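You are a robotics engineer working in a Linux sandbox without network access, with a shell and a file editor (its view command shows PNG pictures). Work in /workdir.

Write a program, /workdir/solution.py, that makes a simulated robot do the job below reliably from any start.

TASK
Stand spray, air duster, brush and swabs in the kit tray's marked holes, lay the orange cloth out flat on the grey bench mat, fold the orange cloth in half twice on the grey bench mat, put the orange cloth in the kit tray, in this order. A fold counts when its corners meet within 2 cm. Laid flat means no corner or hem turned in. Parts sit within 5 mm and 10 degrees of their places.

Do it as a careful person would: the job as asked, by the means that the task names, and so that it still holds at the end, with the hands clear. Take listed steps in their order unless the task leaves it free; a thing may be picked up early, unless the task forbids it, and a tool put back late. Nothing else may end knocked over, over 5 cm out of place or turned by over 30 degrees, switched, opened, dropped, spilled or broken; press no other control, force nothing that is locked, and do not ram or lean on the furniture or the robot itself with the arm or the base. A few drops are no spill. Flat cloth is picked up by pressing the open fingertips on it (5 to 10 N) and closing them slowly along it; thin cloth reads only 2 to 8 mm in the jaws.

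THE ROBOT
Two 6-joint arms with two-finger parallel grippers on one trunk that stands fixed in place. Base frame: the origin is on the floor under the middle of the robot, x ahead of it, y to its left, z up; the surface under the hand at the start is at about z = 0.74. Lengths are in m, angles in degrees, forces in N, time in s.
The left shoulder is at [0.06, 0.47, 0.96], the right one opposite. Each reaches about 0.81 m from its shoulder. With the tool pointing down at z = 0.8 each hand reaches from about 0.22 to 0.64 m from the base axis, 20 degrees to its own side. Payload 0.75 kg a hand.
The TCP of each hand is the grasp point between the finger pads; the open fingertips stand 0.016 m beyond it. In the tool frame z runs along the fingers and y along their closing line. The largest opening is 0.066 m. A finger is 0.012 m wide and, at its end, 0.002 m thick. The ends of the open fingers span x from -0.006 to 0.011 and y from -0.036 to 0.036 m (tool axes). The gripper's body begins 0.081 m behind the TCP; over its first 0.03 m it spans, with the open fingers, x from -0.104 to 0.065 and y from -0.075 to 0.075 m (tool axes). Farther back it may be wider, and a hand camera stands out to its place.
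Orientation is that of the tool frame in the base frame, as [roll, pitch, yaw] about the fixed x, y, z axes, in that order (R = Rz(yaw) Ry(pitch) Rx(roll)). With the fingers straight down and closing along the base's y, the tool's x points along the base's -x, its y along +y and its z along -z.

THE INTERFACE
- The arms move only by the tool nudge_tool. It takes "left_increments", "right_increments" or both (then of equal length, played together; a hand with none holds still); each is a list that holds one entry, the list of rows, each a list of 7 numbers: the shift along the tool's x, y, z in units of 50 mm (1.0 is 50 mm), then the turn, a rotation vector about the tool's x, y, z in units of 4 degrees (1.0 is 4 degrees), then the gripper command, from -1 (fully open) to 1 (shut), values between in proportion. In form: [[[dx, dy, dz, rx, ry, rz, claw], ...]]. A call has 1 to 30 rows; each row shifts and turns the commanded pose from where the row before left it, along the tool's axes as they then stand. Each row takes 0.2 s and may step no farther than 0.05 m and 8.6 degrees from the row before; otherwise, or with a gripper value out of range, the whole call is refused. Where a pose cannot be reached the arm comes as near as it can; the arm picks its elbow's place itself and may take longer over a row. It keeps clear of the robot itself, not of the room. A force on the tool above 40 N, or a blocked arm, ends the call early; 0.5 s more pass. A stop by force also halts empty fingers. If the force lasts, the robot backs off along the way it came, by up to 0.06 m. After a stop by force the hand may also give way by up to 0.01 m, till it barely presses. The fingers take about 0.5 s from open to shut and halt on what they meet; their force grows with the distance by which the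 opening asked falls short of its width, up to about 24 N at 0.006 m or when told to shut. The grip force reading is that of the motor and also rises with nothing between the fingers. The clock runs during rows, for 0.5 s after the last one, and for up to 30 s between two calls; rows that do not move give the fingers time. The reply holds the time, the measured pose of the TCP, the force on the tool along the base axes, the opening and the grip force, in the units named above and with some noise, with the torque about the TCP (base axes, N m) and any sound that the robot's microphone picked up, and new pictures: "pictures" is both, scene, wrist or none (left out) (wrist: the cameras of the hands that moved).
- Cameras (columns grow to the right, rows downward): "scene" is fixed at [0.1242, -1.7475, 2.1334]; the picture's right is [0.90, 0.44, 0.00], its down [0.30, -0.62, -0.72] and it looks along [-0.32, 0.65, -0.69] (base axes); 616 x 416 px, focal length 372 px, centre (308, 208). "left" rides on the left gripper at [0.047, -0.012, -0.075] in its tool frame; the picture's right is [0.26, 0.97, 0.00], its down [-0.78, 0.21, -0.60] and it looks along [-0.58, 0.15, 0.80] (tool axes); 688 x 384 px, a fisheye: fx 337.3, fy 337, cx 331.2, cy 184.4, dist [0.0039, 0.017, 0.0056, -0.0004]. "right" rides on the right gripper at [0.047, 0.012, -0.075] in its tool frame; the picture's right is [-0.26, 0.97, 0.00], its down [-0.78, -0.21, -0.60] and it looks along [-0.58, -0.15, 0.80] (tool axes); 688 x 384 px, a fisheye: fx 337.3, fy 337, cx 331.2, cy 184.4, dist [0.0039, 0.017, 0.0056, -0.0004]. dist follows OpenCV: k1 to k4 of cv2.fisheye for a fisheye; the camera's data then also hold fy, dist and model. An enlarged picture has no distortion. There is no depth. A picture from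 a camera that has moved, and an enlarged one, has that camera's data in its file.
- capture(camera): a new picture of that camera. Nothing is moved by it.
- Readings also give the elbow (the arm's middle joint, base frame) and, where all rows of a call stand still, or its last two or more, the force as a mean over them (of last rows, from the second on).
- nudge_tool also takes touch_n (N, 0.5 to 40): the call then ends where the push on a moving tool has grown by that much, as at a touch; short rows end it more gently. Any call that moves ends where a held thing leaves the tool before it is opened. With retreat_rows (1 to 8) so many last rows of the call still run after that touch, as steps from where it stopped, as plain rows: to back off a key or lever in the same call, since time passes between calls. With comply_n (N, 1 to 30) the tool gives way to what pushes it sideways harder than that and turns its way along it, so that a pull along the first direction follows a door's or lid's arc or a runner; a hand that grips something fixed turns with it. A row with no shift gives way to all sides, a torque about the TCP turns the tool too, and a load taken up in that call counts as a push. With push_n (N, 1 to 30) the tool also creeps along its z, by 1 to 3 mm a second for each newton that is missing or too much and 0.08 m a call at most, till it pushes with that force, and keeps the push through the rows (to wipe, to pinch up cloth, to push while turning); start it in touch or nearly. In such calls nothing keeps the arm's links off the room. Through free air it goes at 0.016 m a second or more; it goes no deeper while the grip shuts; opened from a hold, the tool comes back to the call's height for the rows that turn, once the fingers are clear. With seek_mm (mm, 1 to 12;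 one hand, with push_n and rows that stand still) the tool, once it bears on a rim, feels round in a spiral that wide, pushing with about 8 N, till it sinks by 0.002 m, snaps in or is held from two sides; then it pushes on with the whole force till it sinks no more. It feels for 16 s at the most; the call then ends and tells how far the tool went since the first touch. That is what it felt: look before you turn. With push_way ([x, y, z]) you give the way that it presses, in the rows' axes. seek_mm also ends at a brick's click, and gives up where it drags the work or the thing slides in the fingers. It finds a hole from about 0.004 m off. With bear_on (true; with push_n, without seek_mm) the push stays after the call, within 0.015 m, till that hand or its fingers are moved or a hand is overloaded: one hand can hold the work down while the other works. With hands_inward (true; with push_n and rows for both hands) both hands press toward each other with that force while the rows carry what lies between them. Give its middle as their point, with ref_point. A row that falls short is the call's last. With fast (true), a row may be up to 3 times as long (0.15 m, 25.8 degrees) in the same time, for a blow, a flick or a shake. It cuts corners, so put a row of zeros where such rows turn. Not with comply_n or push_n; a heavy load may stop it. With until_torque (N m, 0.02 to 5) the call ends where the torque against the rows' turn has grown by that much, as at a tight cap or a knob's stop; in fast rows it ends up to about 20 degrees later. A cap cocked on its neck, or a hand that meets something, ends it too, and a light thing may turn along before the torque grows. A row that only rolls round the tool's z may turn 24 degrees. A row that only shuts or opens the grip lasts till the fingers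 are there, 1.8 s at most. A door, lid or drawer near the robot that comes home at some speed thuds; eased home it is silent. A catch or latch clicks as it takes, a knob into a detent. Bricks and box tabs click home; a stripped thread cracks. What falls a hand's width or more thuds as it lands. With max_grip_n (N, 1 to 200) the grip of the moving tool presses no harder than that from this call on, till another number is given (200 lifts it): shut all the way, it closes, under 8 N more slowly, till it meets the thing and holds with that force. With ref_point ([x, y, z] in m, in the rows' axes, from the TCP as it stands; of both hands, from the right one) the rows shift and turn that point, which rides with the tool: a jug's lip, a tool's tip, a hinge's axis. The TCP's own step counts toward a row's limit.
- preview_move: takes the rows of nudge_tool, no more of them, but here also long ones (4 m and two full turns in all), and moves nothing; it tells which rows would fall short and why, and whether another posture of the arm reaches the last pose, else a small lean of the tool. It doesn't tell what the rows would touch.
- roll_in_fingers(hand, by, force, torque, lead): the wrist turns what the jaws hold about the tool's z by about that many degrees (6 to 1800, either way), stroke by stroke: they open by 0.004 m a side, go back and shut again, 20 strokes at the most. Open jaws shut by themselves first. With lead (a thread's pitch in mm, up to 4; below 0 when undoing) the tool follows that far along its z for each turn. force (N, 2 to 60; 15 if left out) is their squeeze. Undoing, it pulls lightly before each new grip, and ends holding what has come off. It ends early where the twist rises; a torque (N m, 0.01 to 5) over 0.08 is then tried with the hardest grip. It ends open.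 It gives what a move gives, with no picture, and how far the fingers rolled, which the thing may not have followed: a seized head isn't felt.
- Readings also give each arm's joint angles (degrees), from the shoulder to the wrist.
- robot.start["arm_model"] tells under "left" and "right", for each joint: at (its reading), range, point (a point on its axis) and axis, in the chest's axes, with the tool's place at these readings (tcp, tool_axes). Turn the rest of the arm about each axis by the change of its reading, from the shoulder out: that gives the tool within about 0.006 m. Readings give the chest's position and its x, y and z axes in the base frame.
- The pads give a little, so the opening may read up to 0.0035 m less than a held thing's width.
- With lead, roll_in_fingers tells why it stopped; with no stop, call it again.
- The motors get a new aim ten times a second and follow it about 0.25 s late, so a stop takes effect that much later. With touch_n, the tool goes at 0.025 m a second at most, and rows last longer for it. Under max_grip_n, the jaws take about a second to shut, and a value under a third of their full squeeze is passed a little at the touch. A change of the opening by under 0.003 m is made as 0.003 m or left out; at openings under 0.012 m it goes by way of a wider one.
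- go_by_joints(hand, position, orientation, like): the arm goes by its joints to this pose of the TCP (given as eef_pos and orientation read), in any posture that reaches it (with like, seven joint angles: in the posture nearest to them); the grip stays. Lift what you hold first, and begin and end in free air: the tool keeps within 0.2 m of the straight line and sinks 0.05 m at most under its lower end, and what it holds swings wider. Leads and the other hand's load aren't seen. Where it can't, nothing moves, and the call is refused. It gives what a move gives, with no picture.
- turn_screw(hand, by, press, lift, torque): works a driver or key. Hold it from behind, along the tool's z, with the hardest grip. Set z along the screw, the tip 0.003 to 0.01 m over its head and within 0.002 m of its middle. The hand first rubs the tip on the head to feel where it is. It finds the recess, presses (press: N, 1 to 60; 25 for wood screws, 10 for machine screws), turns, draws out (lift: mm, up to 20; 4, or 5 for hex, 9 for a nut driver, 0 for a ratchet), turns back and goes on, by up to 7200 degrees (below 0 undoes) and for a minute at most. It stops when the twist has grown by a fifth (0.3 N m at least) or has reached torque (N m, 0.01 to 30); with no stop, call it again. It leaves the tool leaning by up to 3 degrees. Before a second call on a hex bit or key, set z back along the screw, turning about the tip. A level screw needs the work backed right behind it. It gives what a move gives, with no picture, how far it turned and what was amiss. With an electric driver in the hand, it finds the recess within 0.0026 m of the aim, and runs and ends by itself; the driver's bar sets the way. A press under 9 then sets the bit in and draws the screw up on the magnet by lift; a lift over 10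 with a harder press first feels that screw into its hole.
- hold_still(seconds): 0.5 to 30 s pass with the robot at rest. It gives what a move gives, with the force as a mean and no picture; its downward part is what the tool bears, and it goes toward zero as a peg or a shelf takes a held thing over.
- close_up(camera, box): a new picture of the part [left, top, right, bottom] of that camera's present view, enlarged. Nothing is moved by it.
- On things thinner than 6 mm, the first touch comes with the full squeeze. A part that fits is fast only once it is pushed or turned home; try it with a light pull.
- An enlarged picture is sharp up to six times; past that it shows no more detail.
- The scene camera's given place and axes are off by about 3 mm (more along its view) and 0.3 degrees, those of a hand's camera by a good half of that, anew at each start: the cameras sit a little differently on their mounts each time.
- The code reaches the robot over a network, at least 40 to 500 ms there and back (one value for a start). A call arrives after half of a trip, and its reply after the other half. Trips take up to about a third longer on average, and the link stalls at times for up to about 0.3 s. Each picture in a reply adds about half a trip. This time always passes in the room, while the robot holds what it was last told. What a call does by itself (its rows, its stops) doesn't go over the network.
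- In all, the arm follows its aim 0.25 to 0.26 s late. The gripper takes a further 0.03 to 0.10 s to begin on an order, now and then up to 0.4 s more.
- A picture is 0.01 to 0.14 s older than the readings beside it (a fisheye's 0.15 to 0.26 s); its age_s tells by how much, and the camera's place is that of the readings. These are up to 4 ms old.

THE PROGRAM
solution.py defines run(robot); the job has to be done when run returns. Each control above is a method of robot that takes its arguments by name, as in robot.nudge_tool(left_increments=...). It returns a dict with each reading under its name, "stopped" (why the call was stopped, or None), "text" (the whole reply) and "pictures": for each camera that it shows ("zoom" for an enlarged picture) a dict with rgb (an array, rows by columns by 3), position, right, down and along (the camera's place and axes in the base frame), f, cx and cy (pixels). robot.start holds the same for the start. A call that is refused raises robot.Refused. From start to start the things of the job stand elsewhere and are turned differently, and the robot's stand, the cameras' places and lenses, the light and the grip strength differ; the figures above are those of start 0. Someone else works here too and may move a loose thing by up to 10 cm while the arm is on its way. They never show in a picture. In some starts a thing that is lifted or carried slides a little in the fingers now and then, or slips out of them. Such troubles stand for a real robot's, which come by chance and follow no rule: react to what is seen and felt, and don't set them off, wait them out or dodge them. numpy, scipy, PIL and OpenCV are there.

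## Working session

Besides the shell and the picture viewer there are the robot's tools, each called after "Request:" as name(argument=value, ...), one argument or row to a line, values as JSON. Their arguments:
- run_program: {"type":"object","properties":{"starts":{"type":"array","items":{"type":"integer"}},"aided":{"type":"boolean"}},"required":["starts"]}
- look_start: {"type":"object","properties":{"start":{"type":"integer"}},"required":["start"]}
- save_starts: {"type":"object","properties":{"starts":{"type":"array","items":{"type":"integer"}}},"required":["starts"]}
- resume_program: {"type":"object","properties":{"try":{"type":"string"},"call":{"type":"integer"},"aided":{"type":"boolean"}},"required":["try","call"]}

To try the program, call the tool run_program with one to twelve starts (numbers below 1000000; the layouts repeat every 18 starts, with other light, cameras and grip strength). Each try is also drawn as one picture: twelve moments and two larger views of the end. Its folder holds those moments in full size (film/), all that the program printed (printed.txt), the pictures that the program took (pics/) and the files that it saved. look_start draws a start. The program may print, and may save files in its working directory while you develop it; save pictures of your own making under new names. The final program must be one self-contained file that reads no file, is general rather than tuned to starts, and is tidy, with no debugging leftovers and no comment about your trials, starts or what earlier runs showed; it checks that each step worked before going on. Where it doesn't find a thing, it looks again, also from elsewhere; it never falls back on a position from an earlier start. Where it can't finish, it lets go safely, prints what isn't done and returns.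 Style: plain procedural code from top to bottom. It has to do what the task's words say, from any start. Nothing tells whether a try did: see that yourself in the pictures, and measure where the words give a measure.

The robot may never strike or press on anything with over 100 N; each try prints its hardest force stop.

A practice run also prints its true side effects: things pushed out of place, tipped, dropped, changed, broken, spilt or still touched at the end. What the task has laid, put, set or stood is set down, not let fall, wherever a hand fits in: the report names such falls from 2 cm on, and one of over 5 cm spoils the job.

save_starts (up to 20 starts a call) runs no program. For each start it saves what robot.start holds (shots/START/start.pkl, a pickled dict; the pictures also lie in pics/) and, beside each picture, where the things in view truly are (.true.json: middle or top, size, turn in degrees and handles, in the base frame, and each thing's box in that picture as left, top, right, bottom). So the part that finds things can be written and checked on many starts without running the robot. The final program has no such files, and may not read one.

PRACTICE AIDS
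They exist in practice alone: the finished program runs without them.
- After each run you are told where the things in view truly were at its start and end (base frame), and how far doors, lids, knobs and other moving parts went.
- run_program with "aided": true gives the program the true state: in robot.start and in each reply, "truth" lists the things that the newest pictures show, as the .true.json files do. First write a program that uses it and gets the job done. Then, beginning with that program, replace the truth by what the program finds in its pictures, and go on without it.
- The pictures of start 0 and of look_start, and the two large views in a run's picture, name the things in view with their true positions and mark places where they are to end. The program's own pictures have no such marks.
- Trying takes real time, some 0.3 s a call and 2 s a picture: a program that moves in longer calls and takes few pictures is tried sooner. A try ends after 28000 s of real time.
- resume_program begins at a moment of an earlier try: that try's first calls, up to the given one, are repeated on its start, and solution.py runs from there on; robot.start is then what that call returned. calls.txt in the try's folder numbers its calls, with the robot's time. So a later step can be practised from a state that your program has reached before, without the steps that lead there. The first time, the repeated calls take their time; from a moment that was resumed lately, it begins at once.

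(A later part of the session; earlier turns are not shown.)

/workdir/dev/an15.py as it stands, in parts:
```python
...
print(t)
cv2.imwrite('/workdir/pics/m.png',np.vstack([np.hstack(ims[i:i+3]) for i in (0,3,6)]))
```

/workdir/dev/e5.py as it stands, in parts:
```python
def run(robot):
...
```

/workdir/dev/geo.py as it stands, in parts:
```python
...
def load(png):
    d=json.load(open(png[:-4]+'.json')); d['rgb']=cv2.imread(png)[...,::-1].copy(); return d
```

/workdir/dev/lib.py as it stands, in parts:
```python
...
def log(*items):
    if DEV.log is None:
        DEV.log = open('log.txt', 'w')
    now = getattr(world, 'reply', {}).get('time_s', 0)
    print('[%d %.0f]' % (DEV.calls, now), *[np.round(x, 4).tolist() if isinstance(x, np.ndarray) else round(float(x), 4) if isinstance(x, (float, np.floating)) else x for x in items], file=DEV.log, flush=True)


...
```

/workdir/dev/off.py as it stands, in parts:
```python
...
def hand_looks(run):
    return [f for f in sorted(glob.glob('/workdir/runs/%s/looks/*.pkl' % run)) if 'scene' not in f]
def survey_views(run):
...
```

```bash
cd /workdir; for s in 1 2; do echo == $s; grep -v "stock\|aim" runs/012_start$s/log.txt | python3 -c "
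import sys,re
for l in sys.stdin: print(re.sub(r'(\.\d)\d{2,}(?=[,\]])',r'\1',l.rstrip())[:200])" | head -64; done
```

```text
== 1
[6 5] plan spray right True [97.9, 45.0, 0.0]
[15 18] gripped spray 0.0293 32.0 [0.7, 1.7, 1.6]
[17 20] fingers 1.3122 -0.001 -0.025 24
[17 20] hold spray [0.1, 1.4, -0.0] [-0.0, -0.6, 0.0]
[19 24] fingers 1.498 -0.001 0.0 20
[19 24] hold spray [0.5, 0.2, 0.4] [0.0, -0.0, -0.0]
[19 24] hole 0.7667 [0.0, 0.0, 0.0]
[22 28] over hole [-0.3, 1.4, 9.1] [-0.4, -5.5, 0.0]
[23 30] tilt [-0.4, 3.0, -2.4] [-2.4, -0.8, 4.8]
[24 31] tilt [-0.3, -1.4, -4.8] [1.8, 1.7, 1.1]
[25 33] tilt [-2.2, -3.7, -15.6] [3.7, 2.5, 1.7]
[28 37] home 0.0008 [-0.0, -0.3, -29.6] [-2.7, -0.2, 11.5]
[30 40] plan air duster right True [119.2, 45.0, 0.0]
[39 52] gripped air duster 0.0367 32.9 [0.1, 2.6, 0.2]
[41 54] fingers 1.4097 -0.001 -0.05 33
[41 54] hold air duster [-1.7, 1.3, 2.1] [0.8, -0.0, -0.8]
[43 60] fingers 1.498 -0.001 0.0 34
[43 60] hold air duster [0.4, -0.1, 0.3] [-0.0, -0.0, 0.0]
[43 60] hole 0.3667 [0.0, 0.0, 0.0]
[46 63] over hole [-0.6, 1.2, 8.3] [-1.4, -5.5, 0.0]
[47 65] tilt [0.7, 2.2, -5.2] [0.7, -0.3, 1.6]
[48 66] tilt [-0.9, -2.1, -7.2] [0.3, 0.6, 1.1]
[49 69] tilt [-3.9, -9.7, -21.1] [2.4, 0.7, -1.9]
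[52 72] home 0.0018 [-1.1, -5.4, -28.6] [-2.5, 0.5, 14.4]
[54 75] plan brush left False [-72.6, 27.0, 0.0]
[63 85] gripped brush 0.0165 32.9 [-0.1, -1.4, 2.6]
[63 85] spot [0.2, 0.0, 0.74] -116.1785
[65 87] fingers 1.298 -0.001 0.0 38
[65 87] hold brush [-0.1, 1.0, -0.2] [0.9, -1.7, -0.4]
[67 90] fingers 1.1455 -0.001 -0.025 30
[67 90] hold brush [-0.3, 0.0, -0.0] [0.1, 0.1, -0.0]
[72 96] stood 0.0039
[74 100] plan brush right True [113.4, 27.0, 0.0]
[84 115] gripped brush 0.0163 32.6 [0.2, 2.3, 1.6]
[86 116] fingers 0.8855 -0.0235 -0.175 24
[86 116] hold brush [0.2, 1.2, -2.2] [1.9, -0.4, -0.9]
[88 122] fingers 1.4955 -0.001 -0.025 38
[88 122] hold brush [-0.1, 0.1, 0.7] [-0.2, 0.2, 0.0]
[88 122] hole 1.0 [0.0, 1.0, 0.0]
[91 125] over hole [0.2, 0.2, 6.8] [-1.1, -5.3, 0.0]
[92 127] tilt [2.2, 2.9, -0.1] [-4.5, -2.8, 13.3]
[93 129] tilt [1.9, 0.4, -0.7] [-2.2, -0.1, 13.1]
[94 131] tilt [1.2, -12.9, -4.8] [-10.2, -7.3, 19.5]
[95 135] stir [5.1, 0.35, -3.7] [-9.6, -3.8, 21.2]
[96 139] stir [5.5, 2.0, -3.6] [-9.7, -2.6, 21.0]
[99 142] fingers 1.4052 0.002 -0.075 38
[99 142] hold brush [-4.5, 0.7, -2.6] [4.1, -1.2, -1.7]
[99 142] hole 1.0 [1.0, -1.0, 0.0]
[102 146] over hole [0.4, 0.0, 7.6] [-1.6, -4.9, 0.0]
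[103 148] tilt [1.6, 2.8, -0.4] [-4.4, -2.2, 11.7]
[104 149] tilt [1.7, 0.0, -1.3] [-2.1, -0.8, 10.6]
[105 152] tilt [-1.4, -13.6, -7.1] [-12.0, -7.5, 18.4]
[109 156] home -0.0006 [1.4, -3.2, -31.0] [-4.4, 1.5, 19.9]
[111 160] plan swabs left False [-37.0, 27.0, 0.0]
[120 170] gripped swabs 0.0245 31.4 [0.9, -1.2, 1.4]
[120 170] spot [0.2, 0.0, 0.74] -116.1785
[122 172] fingers 1.299 0.0005 0.0 38
[122 172] hold swabs [-0.2, 0.2, -0.2] [0.6, -1.0, -0.3]
[124 176] fingers 1.249 0.0005 0.0 30
[124 176] hold swabs [-0.4, -0.1, 0.3] [0.1, -0.0, -0.0]
[129 182] stood 0.0071
[131 185] plan swabs right True [98.3, 27.0, 0.0]
[141 200] gripped swabs 0.0238 30.1 [1.3, 3.0, 1.6]
[143 202] fingers 1.1465 0.0005 -0.025 26
== 2
[6 5] plan spray right True [86.5, 18.0, 0.0]
[15 18] gripped spray 0.0298 32.4 [1.2, 1.7, 0.2]
[17 20] fingers 1.034 0.008 -0.25 22
[17 20] hold spray [-10.3, -1.1, -6.1] [9.6, 2.1, -2.1]
[18 20] TEXT right hand out of reach, approached as far as the arm can: row 3 (row 3: the arm is stretched; short by 0.013 m and 1.0 degrees)
[19 21] fingers 1.1715 0.0005 -0.025 18
[19 21] hold spray [1.5, -0.1, 0.6] [-1.6, 0.0, 0.2]
[20 21] TEXT right hand out of reach, approached as far as the arm can: row 1 (row 1: the arm is stretched; short by 0.025 m and 1.0 degrees)
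[22 23] fingers 1.1503 -0.004 0.125 31
[22 23] hold spray [9.4, 3.0, 5.0] [-9.2, -3.1, 2.2]
[23 23] TEXT right hand out of reach, approached as far as the arm can: row 2 (row 2: joint 2 at its end (1 is at the shoulder); short by 0.012 m and 0.0 degrees)
[25 26] fingers 1.4323 0.0005 0.0 30
[25 26] hold spray [0.0, -0.3, 0.4] [-0.3, -0.0, 0.1]
[26 26] TEXT right hand out of reach, approached as far as the arm can: row 2 (row 2: joint 2 at its end (1 is at the shoulder); short by 0.016 m and 1.0 degrees)
[27 27] TEXT right hand out of reach, approached as far as the arm can: row 1 (row 1: joint 2 at its end (1 is at the shoulder); short by 0.013 m and 0.0 degrees)
[28 28] fingers 1.499 0.0005 0.0 32
[28 28] hold spray [-0.1, 0.3, -0.2] [0.0, -0.0, -0.0]
[29 28] TEXT right hand out of reach, approached as far as the arm can: row 1 (row 1: joint 2 at its end (1 is at the shoulder); short by 0.01 m and 0.0 degrees)
[30 29] fingers 1.4657 0.0005 0.0 30
[30 29] hold spray [0.3, -0.1, -0.6] [-0.0, 0.0, -0.0]
[30 29] hole 0.0 [-20.0, -20.0, 0.0]
[31 29] TEXT right hand out of reach, approached as far as the arm can: row 1 (row 1: joint 2 at its end (1 is at the shoulder); short by 0.025 m and 1.0 degrees)
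[33 32] fingers 1.4143 0.002 0.15 33
[33 32] hold spray [7.7, 0.3, -4.0] [-9.2, -0.4, 4.1]
[34 32] TEXT right hand out of reach, approached as far as the arm can: row 8 (row 8: joint 2 at its end (1 is at the shoulder); short by 0.005 m and 0.0 degrees)
[35 35] fingers 0.8597 -0.016 -0.25 10
[36 35] TEXT right hand out of reach, approached as far as the arm can: row 1 (row 1: joint 2 at its end (1 is at the shoulder); short by 0.027 m and 1.0 degrees)
[37 36] fingers 0.874 0.008 0.1 9
[39 37] TEXT right hand out of reach, approached as far as the arm can: row 5 (row 5: the arm is stretched; short by 0.03 m and 0.0 degrees)
[40 39] fingers 0.871 0.0095 0.1 14
[40 39] hold spray [4.2, -0.0, -18.8] [-7.8, -0.1, 5.3]
[41 39] TEXT right hand out of reach, approached as far as the arm can: row 1 (row 1: the arm is stretched; short by 0.027 m and 1.0 degrees)
[43 42] fingers 0.8898 0.0005 -0.05 12
[43 42] hold spray [-1.7, -1.5, 1.4] [1.3, 0.9, -1.0]
[44 42] TEXT right hand out of reach, approached as far as the arm can: row 6 (row 6: joint 2 at its end (1 is at the shoulder); short by 0.03 m and 2.0 degrees)
[45 44] fingers 0.8863 -0.001 -0.075 9
[46 44] TEXT right hand out of reach, approached as far as the arm can: row 1 (row 1: joint 2 at its end (1 is at the shoulder); short by 0.031 m and 2.0 degrees)
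[47 45] fingers 0.904 0.0005 -0.075 9
[48 47] spot [0.2, 0.0, 0.74] 118.3082
[50 48] fingers 0.8555 -0.001 -0.05 11
[52 49] fingers 0.8838 -0.001 -0.1 12
[52 49] hold spray [-1.0, 0.5, 1.2] [0.7, -0.2, -0.5]
[53 49] TEXT right hand out of reach, approached as far as the arm can: row 1 (row 1: joint 2 at its end (1 is at the shoulder); short by 0.004 m and 0.0 degrees)
[54 50] fingers 0.9257 0.0005 -0.025 12
[54 50] hold spray [0.1, -0.0, -2.5] [-0.5, 0.2, 0.3]
[55 50] TEXT right hand out of reach, approached as far as the arm can: row 1 (row 1: joint 2 at its end (1 is at the shoulder); short by 0.028 m and 6.0 degrees)
[56 51] fingers 0.9167 -0.0025 -0.075 8
[57 51] TEXT right hand out of reach, approached as far as the arm can: row 1 (row 1: joint 2 at its end (1 is at the shoulder); short by 0.029 m and 7.0 degrees)
[58 52] fingers 0.9142 -0.0025 -0.1 9
[60 54] TEXT right hand out of reach, approached as far as the arm can: row 2 (row 2: joint 2 at its end (1 is at the shoulder); short by 0.025 m and 0.0 degrees)
[61 55] fingers 0.9167 -0.0025 -0.075 12
[61 55] hold spray [0.7, 0.8, 1.3] [0.2, -0.8, -0.1]
[62 55] TEXT right hand out of reach, approached as far as the arm can: row 1 (row 1: joint 2 at its end (1 is at the shoulder); short by 0.027 m and 6.0 degrees)
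[63 56] fingers 0.9207 0.0005 -0.075 11
[64 56] TEXT right hand out of reach, approached as far as the arm can: row 1 (row 1: joint 2 at its end (1 is at the shoulder); short by 0.023 m and 6.0 degrees)
[65 57] fingers 0.953 -0.001 -0.075 10
[71 66] stood -0.0047
[72 66] TEXT heard: thud
[73 69] TEXT heard: thud
[73 71] plan spray right True [113.5, 27.0, 0.0]
```

```bash
cd /workdir; cat > dev/lg.py <<'E'
import sys,re
# lg.py run [skip-regex] [from] [n]
skip=sys.argv[2] if len(sys.argv)>2 else 'stock|aim'
a=int(sys.argv[3]) if len(sys.argv)>3 else 0; n=int(sys.argv[4]) if len(sys.argv)>4 else 80
out=[]
for l in open('/workdir/runs/%s/log.txt'%sys.argv[1]):
    m=re.match(r'\[(\d+) ',l)
    if m and int(m.group(1))<a or re.search(skip,l): continue
    out.append(re.sub(r'(\d*[1-9]\d*\.\d)\d+(?=[,\]])',r'\1',re.sub(r'(0\.\d\d\d)\d+',r'\1',l.rstrip())).replace(', ',' ')[:220])
print('\n'.join(out[:n]))
E
python3 dev/lg.py 012_start3 'stock|aim|gripped|spot' 25 60; python3 dev/lg.py 012_start4 'stock|aim|gripped|spot|fingers' 0 70
```

```text
[25 33] tilt [0.354 -8.7 -4.8] [-7.5 -6.6 10.7]
[26 37] stir [3.0 -5.0 -4.4] [-12.1 -7.0 15.4]
[27 41] stir [3.3 -4.3 -4.7] [-9.6 -6.5 13.9]
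[30 44] fingers 1.238 -0.016 -0.3 22
[30 44] hold spray [-14.3 -1.4 16.9] [18.4 0.862 -5.4]
[32 46] fingers 1.0828 0.014 0.1 30
[32 46] hold spray [4.9 2.9 -15.8] [-6.2 -3.2 1.1]
[34 48] fingers 1.2965 0.000 -0.025 30
[34 48] hold spray [-0.845 0.86 0.665] [0.511 -0.027 -0.118]
[34 48] hole 0.528 [0.0 0.0 0.0]
[37 51] over hole [3.5 1.4 8.7] [0.235 -2.8 0.0]
[38 53] tilt [4.5 5.6 2.1] [-1.7 -1.0 8.4]
[39 55] tilt [2.9 6.3 1.4] [0.9 2.3 11.0]
[40 57] tilt [0.475 -0.958 -0.855] [-7.9 -4.1 12.8]
[41 61] stir [3.3 4.1 -0.859] [-10.4 -4.6 17.5]
[42 65] stir [3.6 4.7 -0.960] [-8.6 -3.8 16.7]
[45 68] fingers 1.3435 0.002 -0.025 29
[45 68] hold spray [-1.3 -0.317 -2.2] [1.4 -0.237 -0.307]
[45 68] hole 0.566 [1.0 -1.0 0.0]
[48 71] over hole [3.1 0.527 8.0] [0.367 -1.9 0.0]
[49 74] tilt [4.9 5.9 2.0] [-0.1 0.3 9.0]
[50 75] tilt [3.6 6.2 1.1] [2.8 3.1 10.3]
[51 77] tilt [3.1 3.4 0.953] [-5.6 -2.4 12.3]
[52 82] stir [6.2 5.8 0.260] [-6.7 -3.7 15.7]
[53 86] stir [6.6 5.8 0.161] [-5.7 -3.7 15.6]
[56 89] fingers 1.4657 0.000 0.0 31
[56 89] hold spray [-0.217 -0.391 -2.0] [0.041 0.321 -0.017]
[58 92] fingers 1.4323 0.000 0.0 34
[58 92] hold spray [-0.281 0.397 -0.710] [0.241 -0.442 -0.034]
[62 97] stood 0.003
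[64 100] plan spray right True [17.7 27.0 0.0]
[75 113] fingers 1.2672 -0.023 0.025 32
[75 113] hold spray [14.3 -0.889 30.8] [-4.2 0.338 2.5]
[77 116] fingers 1.349 0.000 0.0 32
[77 116] hold spray [-0.421 0.947 0.684] [-0.114 -0.050 0.073]
[77 116] hole 0.633 [0.0 2.0 0.0]
[80 119] over hole [-0.116 1.1 11.1] [-1.4 -4.4 0.0]
[81 121] tilt [1.4 3.1 0.328] [-0.8 -0.7 4.5]
[82 123] tilt [2.5 -4.4 -2.8] [0.3 0.0 5.3]
[83 125] tilt [4.6 -10.0 -1.9] [-7.9 -5.5 12.9]
[84 130] stir [6.7 -1.2 0.512] [-7.4 -4.5 16.1]
[85 134] stir [6.4 -0.659 0.410] [-9.6 -5.6 16.3]
[88 137] fingers 1.2255 -0.001 -0.1 32
[88 137] hold spray [-6.0 1.9 7.8] [3.2 -1.9 -1.9]
[90 139] fingers 1.3813 -0.001 0.0 31
[90 139] hold spray [0.426 0.549 -1.1] [0.022 -0.150 -0.007]
[90 139] hole 0.633 [2.0 -2.0 0.0]
[93 142] over hole [3.3 1.5 10.4] [-1.4 -4.0 0.0]
[94 144] tilt [1.8 3.9 -2.9] [1.1 0.4 1.5]
[95 146] tilt [-1.8 -1.4 -8.3] [1.8 1.5 0.7]
[96 148] tilt [-3.6 -5.9 -14.3] [-3.7 -1.7 -0.3]
[99 151] home 0.000 [-0.890 -4.0 -30.0] [-1.3 -0.2 6.4]
[101 155] plan air duster right True [103.6 36.0 0.0]
[112 168] fingers 1.499 0.000 0.0 32
[112 168] hold air duster [-0.624 0.405 0.761] [0.363 0.205 -0.252]
[114 175] fingers 1.498 -0.001 0.0 30
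[114 175] hold air duster [0.219 0.073 0.419] [0.104 -0.164 -0.072]
[114 175] hole 0.666 [0.0 0.0 0.0]
[117 178] over hole [-0.098 0.274 9.0] [-2.8 -4.8 0.0]
[118 180] tilt [1.9 3.7 -0.695] [-3.9 -2.2 6.3]
[6 4] plan spray right True [115.2 27.0 0.0]
[17 19] hold spray [0.07 0.939 -0.343] [-0.560 -1.8 0.317]
[19 23] hold spray [-0.489 0.074 0.391] [0.159 -0.039 -0.079]
[19 23] hole 0.833 [0.0 -2.0 0.0]
[22 26] over hole [-0.012 0.629 11.1] [-1.5 -4.2 0.0]
[23 28] tilt [1.2 2.9 -0.974] [-4.5 -2.4 7.0]
[24 30] tilt [0.341 -0.966 -2.9] [-1.1 0.4 7.7]
[25 32] tilt [-0.890 -10.0 -5.1] [-11.2 -8.7 15.7]
[26 36] stir [3.1 -3.8 -3.8] [-10.3 -8.2 18.6]
[27 40] stir [3.8 -2.8 -3.4] [-9.7 -7.1 17.6]
[30 43] hold spray [-10.6 1.9 1.7] [11.5 -1.7 -4.2]
[30 43] hole 0.766 [2.0 3.0 0.0]
[33 46] over hole [-0.428 1.0 10.5] [-0.578 -4.0 0.0]
[34 48] tilt [0.850 4.0 0.364] [-2.7 -2.9 10.4]
[35 50] tilt [-0.625 -2.4 -3.4] [-2.1 -2.8 10.8]
[36 52] tilt [-1.5 -9.7 -4.2] [-12.3 -8.4 17.4]
[37 56] stir [2.4 -5.1 -3.5] [-14.8 -9.6 22.3]
[38 60] stir [3.0 -4.3 -3.3] [-11.8 -8.0 20.8]
[41 63] hold spray [-11.7 -0.263 -0.714] [14.8 -0.105 -1.8]
[41 63] hole 0.666 [3.0 1.0 0.0]
[44 66] over hole [-0.623 -0.191 4.4] [4.4 -1.3 0.0]
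[45 68] tilt [3.9 9.9 3.9] [-5.8 -2.1 12.8]
[46 70] tilt [4.6 10.4 3.9] [-1.7 1.4 15.2]
[47 72] tilt [5.4 4.8 3.0] [-7.3 -4.0 19.0]
[48 76] stir [8.9 7.1 2.6] [-9.7 -5.8 21.7]
[49 80] stir [9.8 7.4 2.6] [-8.3 -4.8 20.4]
[52 83] hold spray [0.542 -0.177 -2.1] [0.682 0.561 -0.024]
[52 83] hole 0.433 [0.0 -1.0 0.0]
[55 86] over hole [1.4 1.3 7.9] [1.5 -3.3 0.0]
[56 88] tilt [2.5 8.4 3.8] [-4.9 -1.8 13.4]
[57 90] tilt [1.7 7.1 3.2] [-0.5 1.6 13.7]
[58 92] tilt [1.5 3.9 3.1] [-6.3 -3.4 18.8]
[59 96] stir [5.4 8.2 3.0] [-7.8 -4.0 19.5]
[60 100] stir [6.4 8.5 2.9] [-6.7 -3.2 19.6]
[63 105] hold spray [-0.825 0.040 -0.866] [0.799 0.360 0.002]
[68 110] stood 0.004
[70 114] plan spray right True [19.5 27.0 0.0]
[81 125] hold spray [0.228 -1.4 0.236] [-0.090 2.2 0.095]
[83 128] hold spray [-0.390 -1.1 -0.420] [0.121 0.361 -0.044]
[83 128] hole 0.566 [-2.0 1.0 0.0]
[86 131] over hole [0.608 0.191 9.4] [0.479 -5.2 0.0]
[87 133] tilt [2.3 2.3 -0.041] [-2.3 -3.2 5.9]
[88 135] tilt [2.0 -1.9 -2.4] [1.8 0.1 6.8]
[89 137] tilt [2.2 -9.4 -3.4] [-9.3 -8.2 15.8]
[90 141] stir [6.3 -4.9 -2.7] [-9.1 -6.4 18.2]
[91 145] stir [6.5 -4.3 -2.9] [-9.8 -7.6 17.6]
[94 148] hold spray [-8.6 4.0 1.6] [9.7 -4.3 -3.9]
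[94 148] hole 0.8 [3.0 -1.0 0.0]
[97 152] over hole [1.0 2.8 9.1] [1.0 -4.9 0.0]
[98 154] tilt [1.6 4.1 0.182] [-2.5 -2.6 9.7]
[99 155] tilt [1.0 1.4 -1.0] [-0.7 -1.0 12.0]
[100 157] tilt [0.572 -4.4 -1.7] [-11.4 -7.0 18.1]
[101 161] stir [3.7 0.702 -0.663] [-11.4 -6.2 20.4]
[102 165] stir [4.6 2.2 -0.465] [-9.1 -5.3 20.0]
[105 168] hold spray [-6.6 0.95 -0.456] [7.4 -1.5 -1.5]
[105 168] hole 0.666 [3.0 1.0 0.0]
[108 172] over hole [2.0 1.2 9.9] [0.903 -4.4 0.0]
[109 174] tilt [3.4 6.5 2.8] [-1.9 -0.2 10.6]
[110 175] tilt [2.3 6.8 2.0] [2.7 4.1 11.1]
[111 177] tilt [1.9 2.7 1.6] [-6.6 -3.3 17.3]
[112 182] stir [5.6 4.7 1.3] [-6.5 -4.0 19.4]
[113 186] stir [6.5 5.1 1.2] [-7.4 -4.5 19.5]
[116 188] hold spray [-0.992 -0.772 -1.6] [1.4 1.2 -0.265]
[116 188] hole 0.533 [0.0 -1.0 0.0]
[119 192] over hole [0.356 0.166 6.1] [5.5 -1.8 0.0]
[120 194] tilt [1.6 4.7 1.1] [-8.1 -5.4 14.3]
[121 196] tilt [2.1 5.2 1.1] [-4.0 -1.9 16.4]
[122 197] tilt [2.9 3.7 2.1] [-10.7 -5.1 20.0]
[123 202] stir [6.3 11.9 2.5] [-9.4 -5.3 20.8]
[124 206] stir [7.5 10.1 1.9] [-9.5 -4.9 20.1]
```

```bash
cd /workdir; python3 dev/lg.py 012_start1 'stock|aim|gripped|spot|fingers' 143 30;echo; python3 dev/lg.py 012_start4 'stock|aim|gripped|spot|fingers|tilt|stir|over' 124 50; cat > dev/looks.py <<'E'
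# looks.py run cols size calls...   montage of saved looks
import sys, glob, pickle, cv2, numpy as np
cols,size=int(sys.argv[1]),int(sys.argv[2]); ims=[]; run=None
for a in sys.argv[3:]:
    if 'start' in a: run=a; continue
    fs=sorted(glob.glob('/workdir/runs/%s/looks/*.pkl'%run))
    if '-' in a:
        lo,hi=a.split(':')[0].split('-'); cam=a.split(':')[1] if ':' in a else ''
        fs=[f for f in fs if int(lo)<=int(f.split('/')[-1][:4])<=int(hi) and cam in f.split('/')[-1]]
    else: fs=[f for f in fs if int(f.split('/')[-1][:4])==int(a)]
    for f in fs:
        d=pickle.load(open(f,'rb')); im=cv2.imdecode(d['png'],1)
        if im.shape[1]>im.shape[0]:
            c=(im.shape[1]-im.shape[0])//2; im=im[:,c:c+im.shape[0]]
        im=cv2.resize(im,(size,size),interpolation=cv2.INTER_AREA)
        cv2.putText(im,'%s %s %s'%(run.split('start')[1],f.split('/')[-1][:6],d.get('tag','')),(4,16),0,0.5,(0,255,255),1,cv2.LINE_AA); ims.append(im)
ims+=[np.zeros_like(ims[0])]*(-len(ims)%cols)
cv2.imwrite('/workdir/pics/m.png',np.vstack([np.hstack(ims[i:i+cols]) for i in range(0,len(ims),cols)]))
E
python3 dev/looks.py 4 300 012_start2 9-22 012_start4 19 30 41
```

```text
[143 202] hold swabs [-1.9 0.984 -3.3] [1.9 0.178 -0.934]
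[145 207] hold swabs [-0.031 0.032 0.148] [0.475 -0.018 -0.220]
[145 207] hole 0.766 [1.0 0.0 0.0]
[148 210] over hole [0.119 1.4 7.1] [-2.2 -5.0 0.0]
[149 212] tilt [3.0 0.827 0.209] [-3.3 -2.7 14.4]
[150 214] tilt [2.1 -6.0 -2.2] [-3.3 -2.8 11.3]
[151 216] tilt [0.348 -21.8 -7.7] [-9.7 -8.9 21.6]
[155 220] home -0.002 [0.485 -34.8 -32.6] [-17.5 -10.9 29.6]

[127 210] hold spray [0.682 0.066 -0.625] [-1.4 0.042 0.203]
[130 214] stood 0.002
[132 217] plan spray right True [22.7 27.0 0.0]
[143 230] hold spray [0.322 1.2 -0.565] [-0.097 -1.0 0.061]
[145 233] hold spray [-0.581 -0.099 0.050] [0.070 -0.064 -0.035]
[145 233] hole 0.617 [1.0 2.0 0.0]
[156 253] hold spray [-1.2 -0.439 -1.7] [1.5 0.183 -0.779]
[156 253] hole 0.7 [2.0 -3.0 0.0]
[166 265] home 0.002 [0.178 -2.8 -27.9] [-3.8 -2.0 16.8]
[168 269] plan air duster left False [-26.0 27.0 0.0]
[180 284] hold air duster [-1.1 2.0 1.1] [0.611 -0.857 -0.289]
[182 288] hold air duster [-0.711 -0.469 2.3] [1.9 0.570 -0.912]
[185 292] stood 0.003
[187 295] plan air duster right True [63.2 27.0 0.0]
[199 311] hold air duster [-1.8 -0.280 -0.901] [1.6 0.037 -0.831]
[201 315] hold air duster [-0.430 0.128 -0.365] [0.294 0.109 -0.137]
[201 315] hole 0.6 [0.0 1.0 0.0]
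[210 331] home 0.002 [3.5 -2.8 -28.3] [-0.6 -0.1 5.9]
[212 335] plan brush right True [84.7 36.0 0.0]
[223 348] hold brush [-1.0 -0.390 -0.751] [2.5 -0.105 -1.7]
[225 354] hold brush [0.207 0.793 0.130] [0.337 -0.088 -0.214]
[225 354] hole 1.0 [0.0 1.0 0.0]
[232 363] STOP stopped in row 5 (right hand): the held thing left the tool; the commanded pose is now the measured one
[235 367] home -0.011 [4.8 -23.5 -41.8] [-0.5 -0.3 1.8]
[237 371] plan swabs right True [62.0 36.0 -0.0]
[248 385] hold swabs [-2.7 2.4 -0.187] [3.1 -1.9 -1.9]
[249 385] TEXT right hand out of reach approached as far as the arm can: row 4 (row 4: the arm is stretched; short by 0.01 m and 0.0 degrees)
[250 386] hold swabs [-1.6 -0.291 -0.973] [0.411 -0.139 -0.242]
[251 386] TEXT right hand out of reach approached as far as the arm can: row 1 (row 1: the arm is stretched; short by 0.029 m and 1.0 degrees)
[253 390] hold swabs [1.7 -0.219 0.996] [0.167 0.223 -0.107]
[254 390] TEXT right hand out of reach approached as far as the arm can: row 5 (row 5: joint 2 at its end (1 is at the shoulder); short by 0.008 m and 0.0 degrees)
[255 392] hold swabs [2.6 0.341 3.4] [-0.696 0.060 0.416]
[256 392] TEXT right hand out of reach approached as far as the arm can: row 1 (row 1: the arm is stretched; short by 0.029 m and 1.0 degrees)
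[258 396] hold swabs [-2.8 0.045 -4.0] [0.626 -0.148 -0.371]
[258 396] hole 0.0 [-20.0 -20.0 0.0]
[259 396] TEXT right hand out of reach approached as far as the arm can: row 13 (row 13: joint 2 at its end (1 is at the shoulder); short by 0.007 m and 0.0 degrees)
[261 399] TEXT right hand out of reach approached as far as the arm can: row 1 (row 1: joint 2 at its end (1 is at the shoulder); short by 0.03 m and 1.0 degrees)
[264 402] TEXT right hand out of reach approached as far as the arm can: row 6 (row 6: the arm is stretched; short by 0.028 m and 0.0 degrees)
[266 404] TEXT right hand out of reach approached as far as the arm can: row 1 (row 1: the arm is stretched; short by 0.032 m and 1.0 degrees)
[269 406] TEXT right hand out of reach approached as far as the arm can: row 1 (row 1: the arm is stretched; short by 0.021 m and 1.0 degrees)
[270 407] hold swabs [21.2 -5.3 -38.0] [-24.0 4.7 28.3]
[271 407] TEXT right hand out of reach approached as far as the arm can: row 1 (row 1: the arm is stretched; short by 0.029 m and 1.0 degrees)
[273 411] hold swabs [3.5 2.0 -27.1] [-2.9 -2.1 32.0]
[274 411] TEXT right hand out of reach approached as far as the arm can: row 8 (row 8: joint 2 at its end (1 is at the shoulder); short by 0.022 m and 2.0 degrees)
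[275 413] TEXT right hand out of reach approached as far as the arm can: row 1 (row 1: joint 2 at its end (1 is at the shoulder); short by 0.008 m and 7.0 degrees)
[277 416] hold swabs [2.7 -0.401 0.196] [0.009 -0.138 0.052]
```

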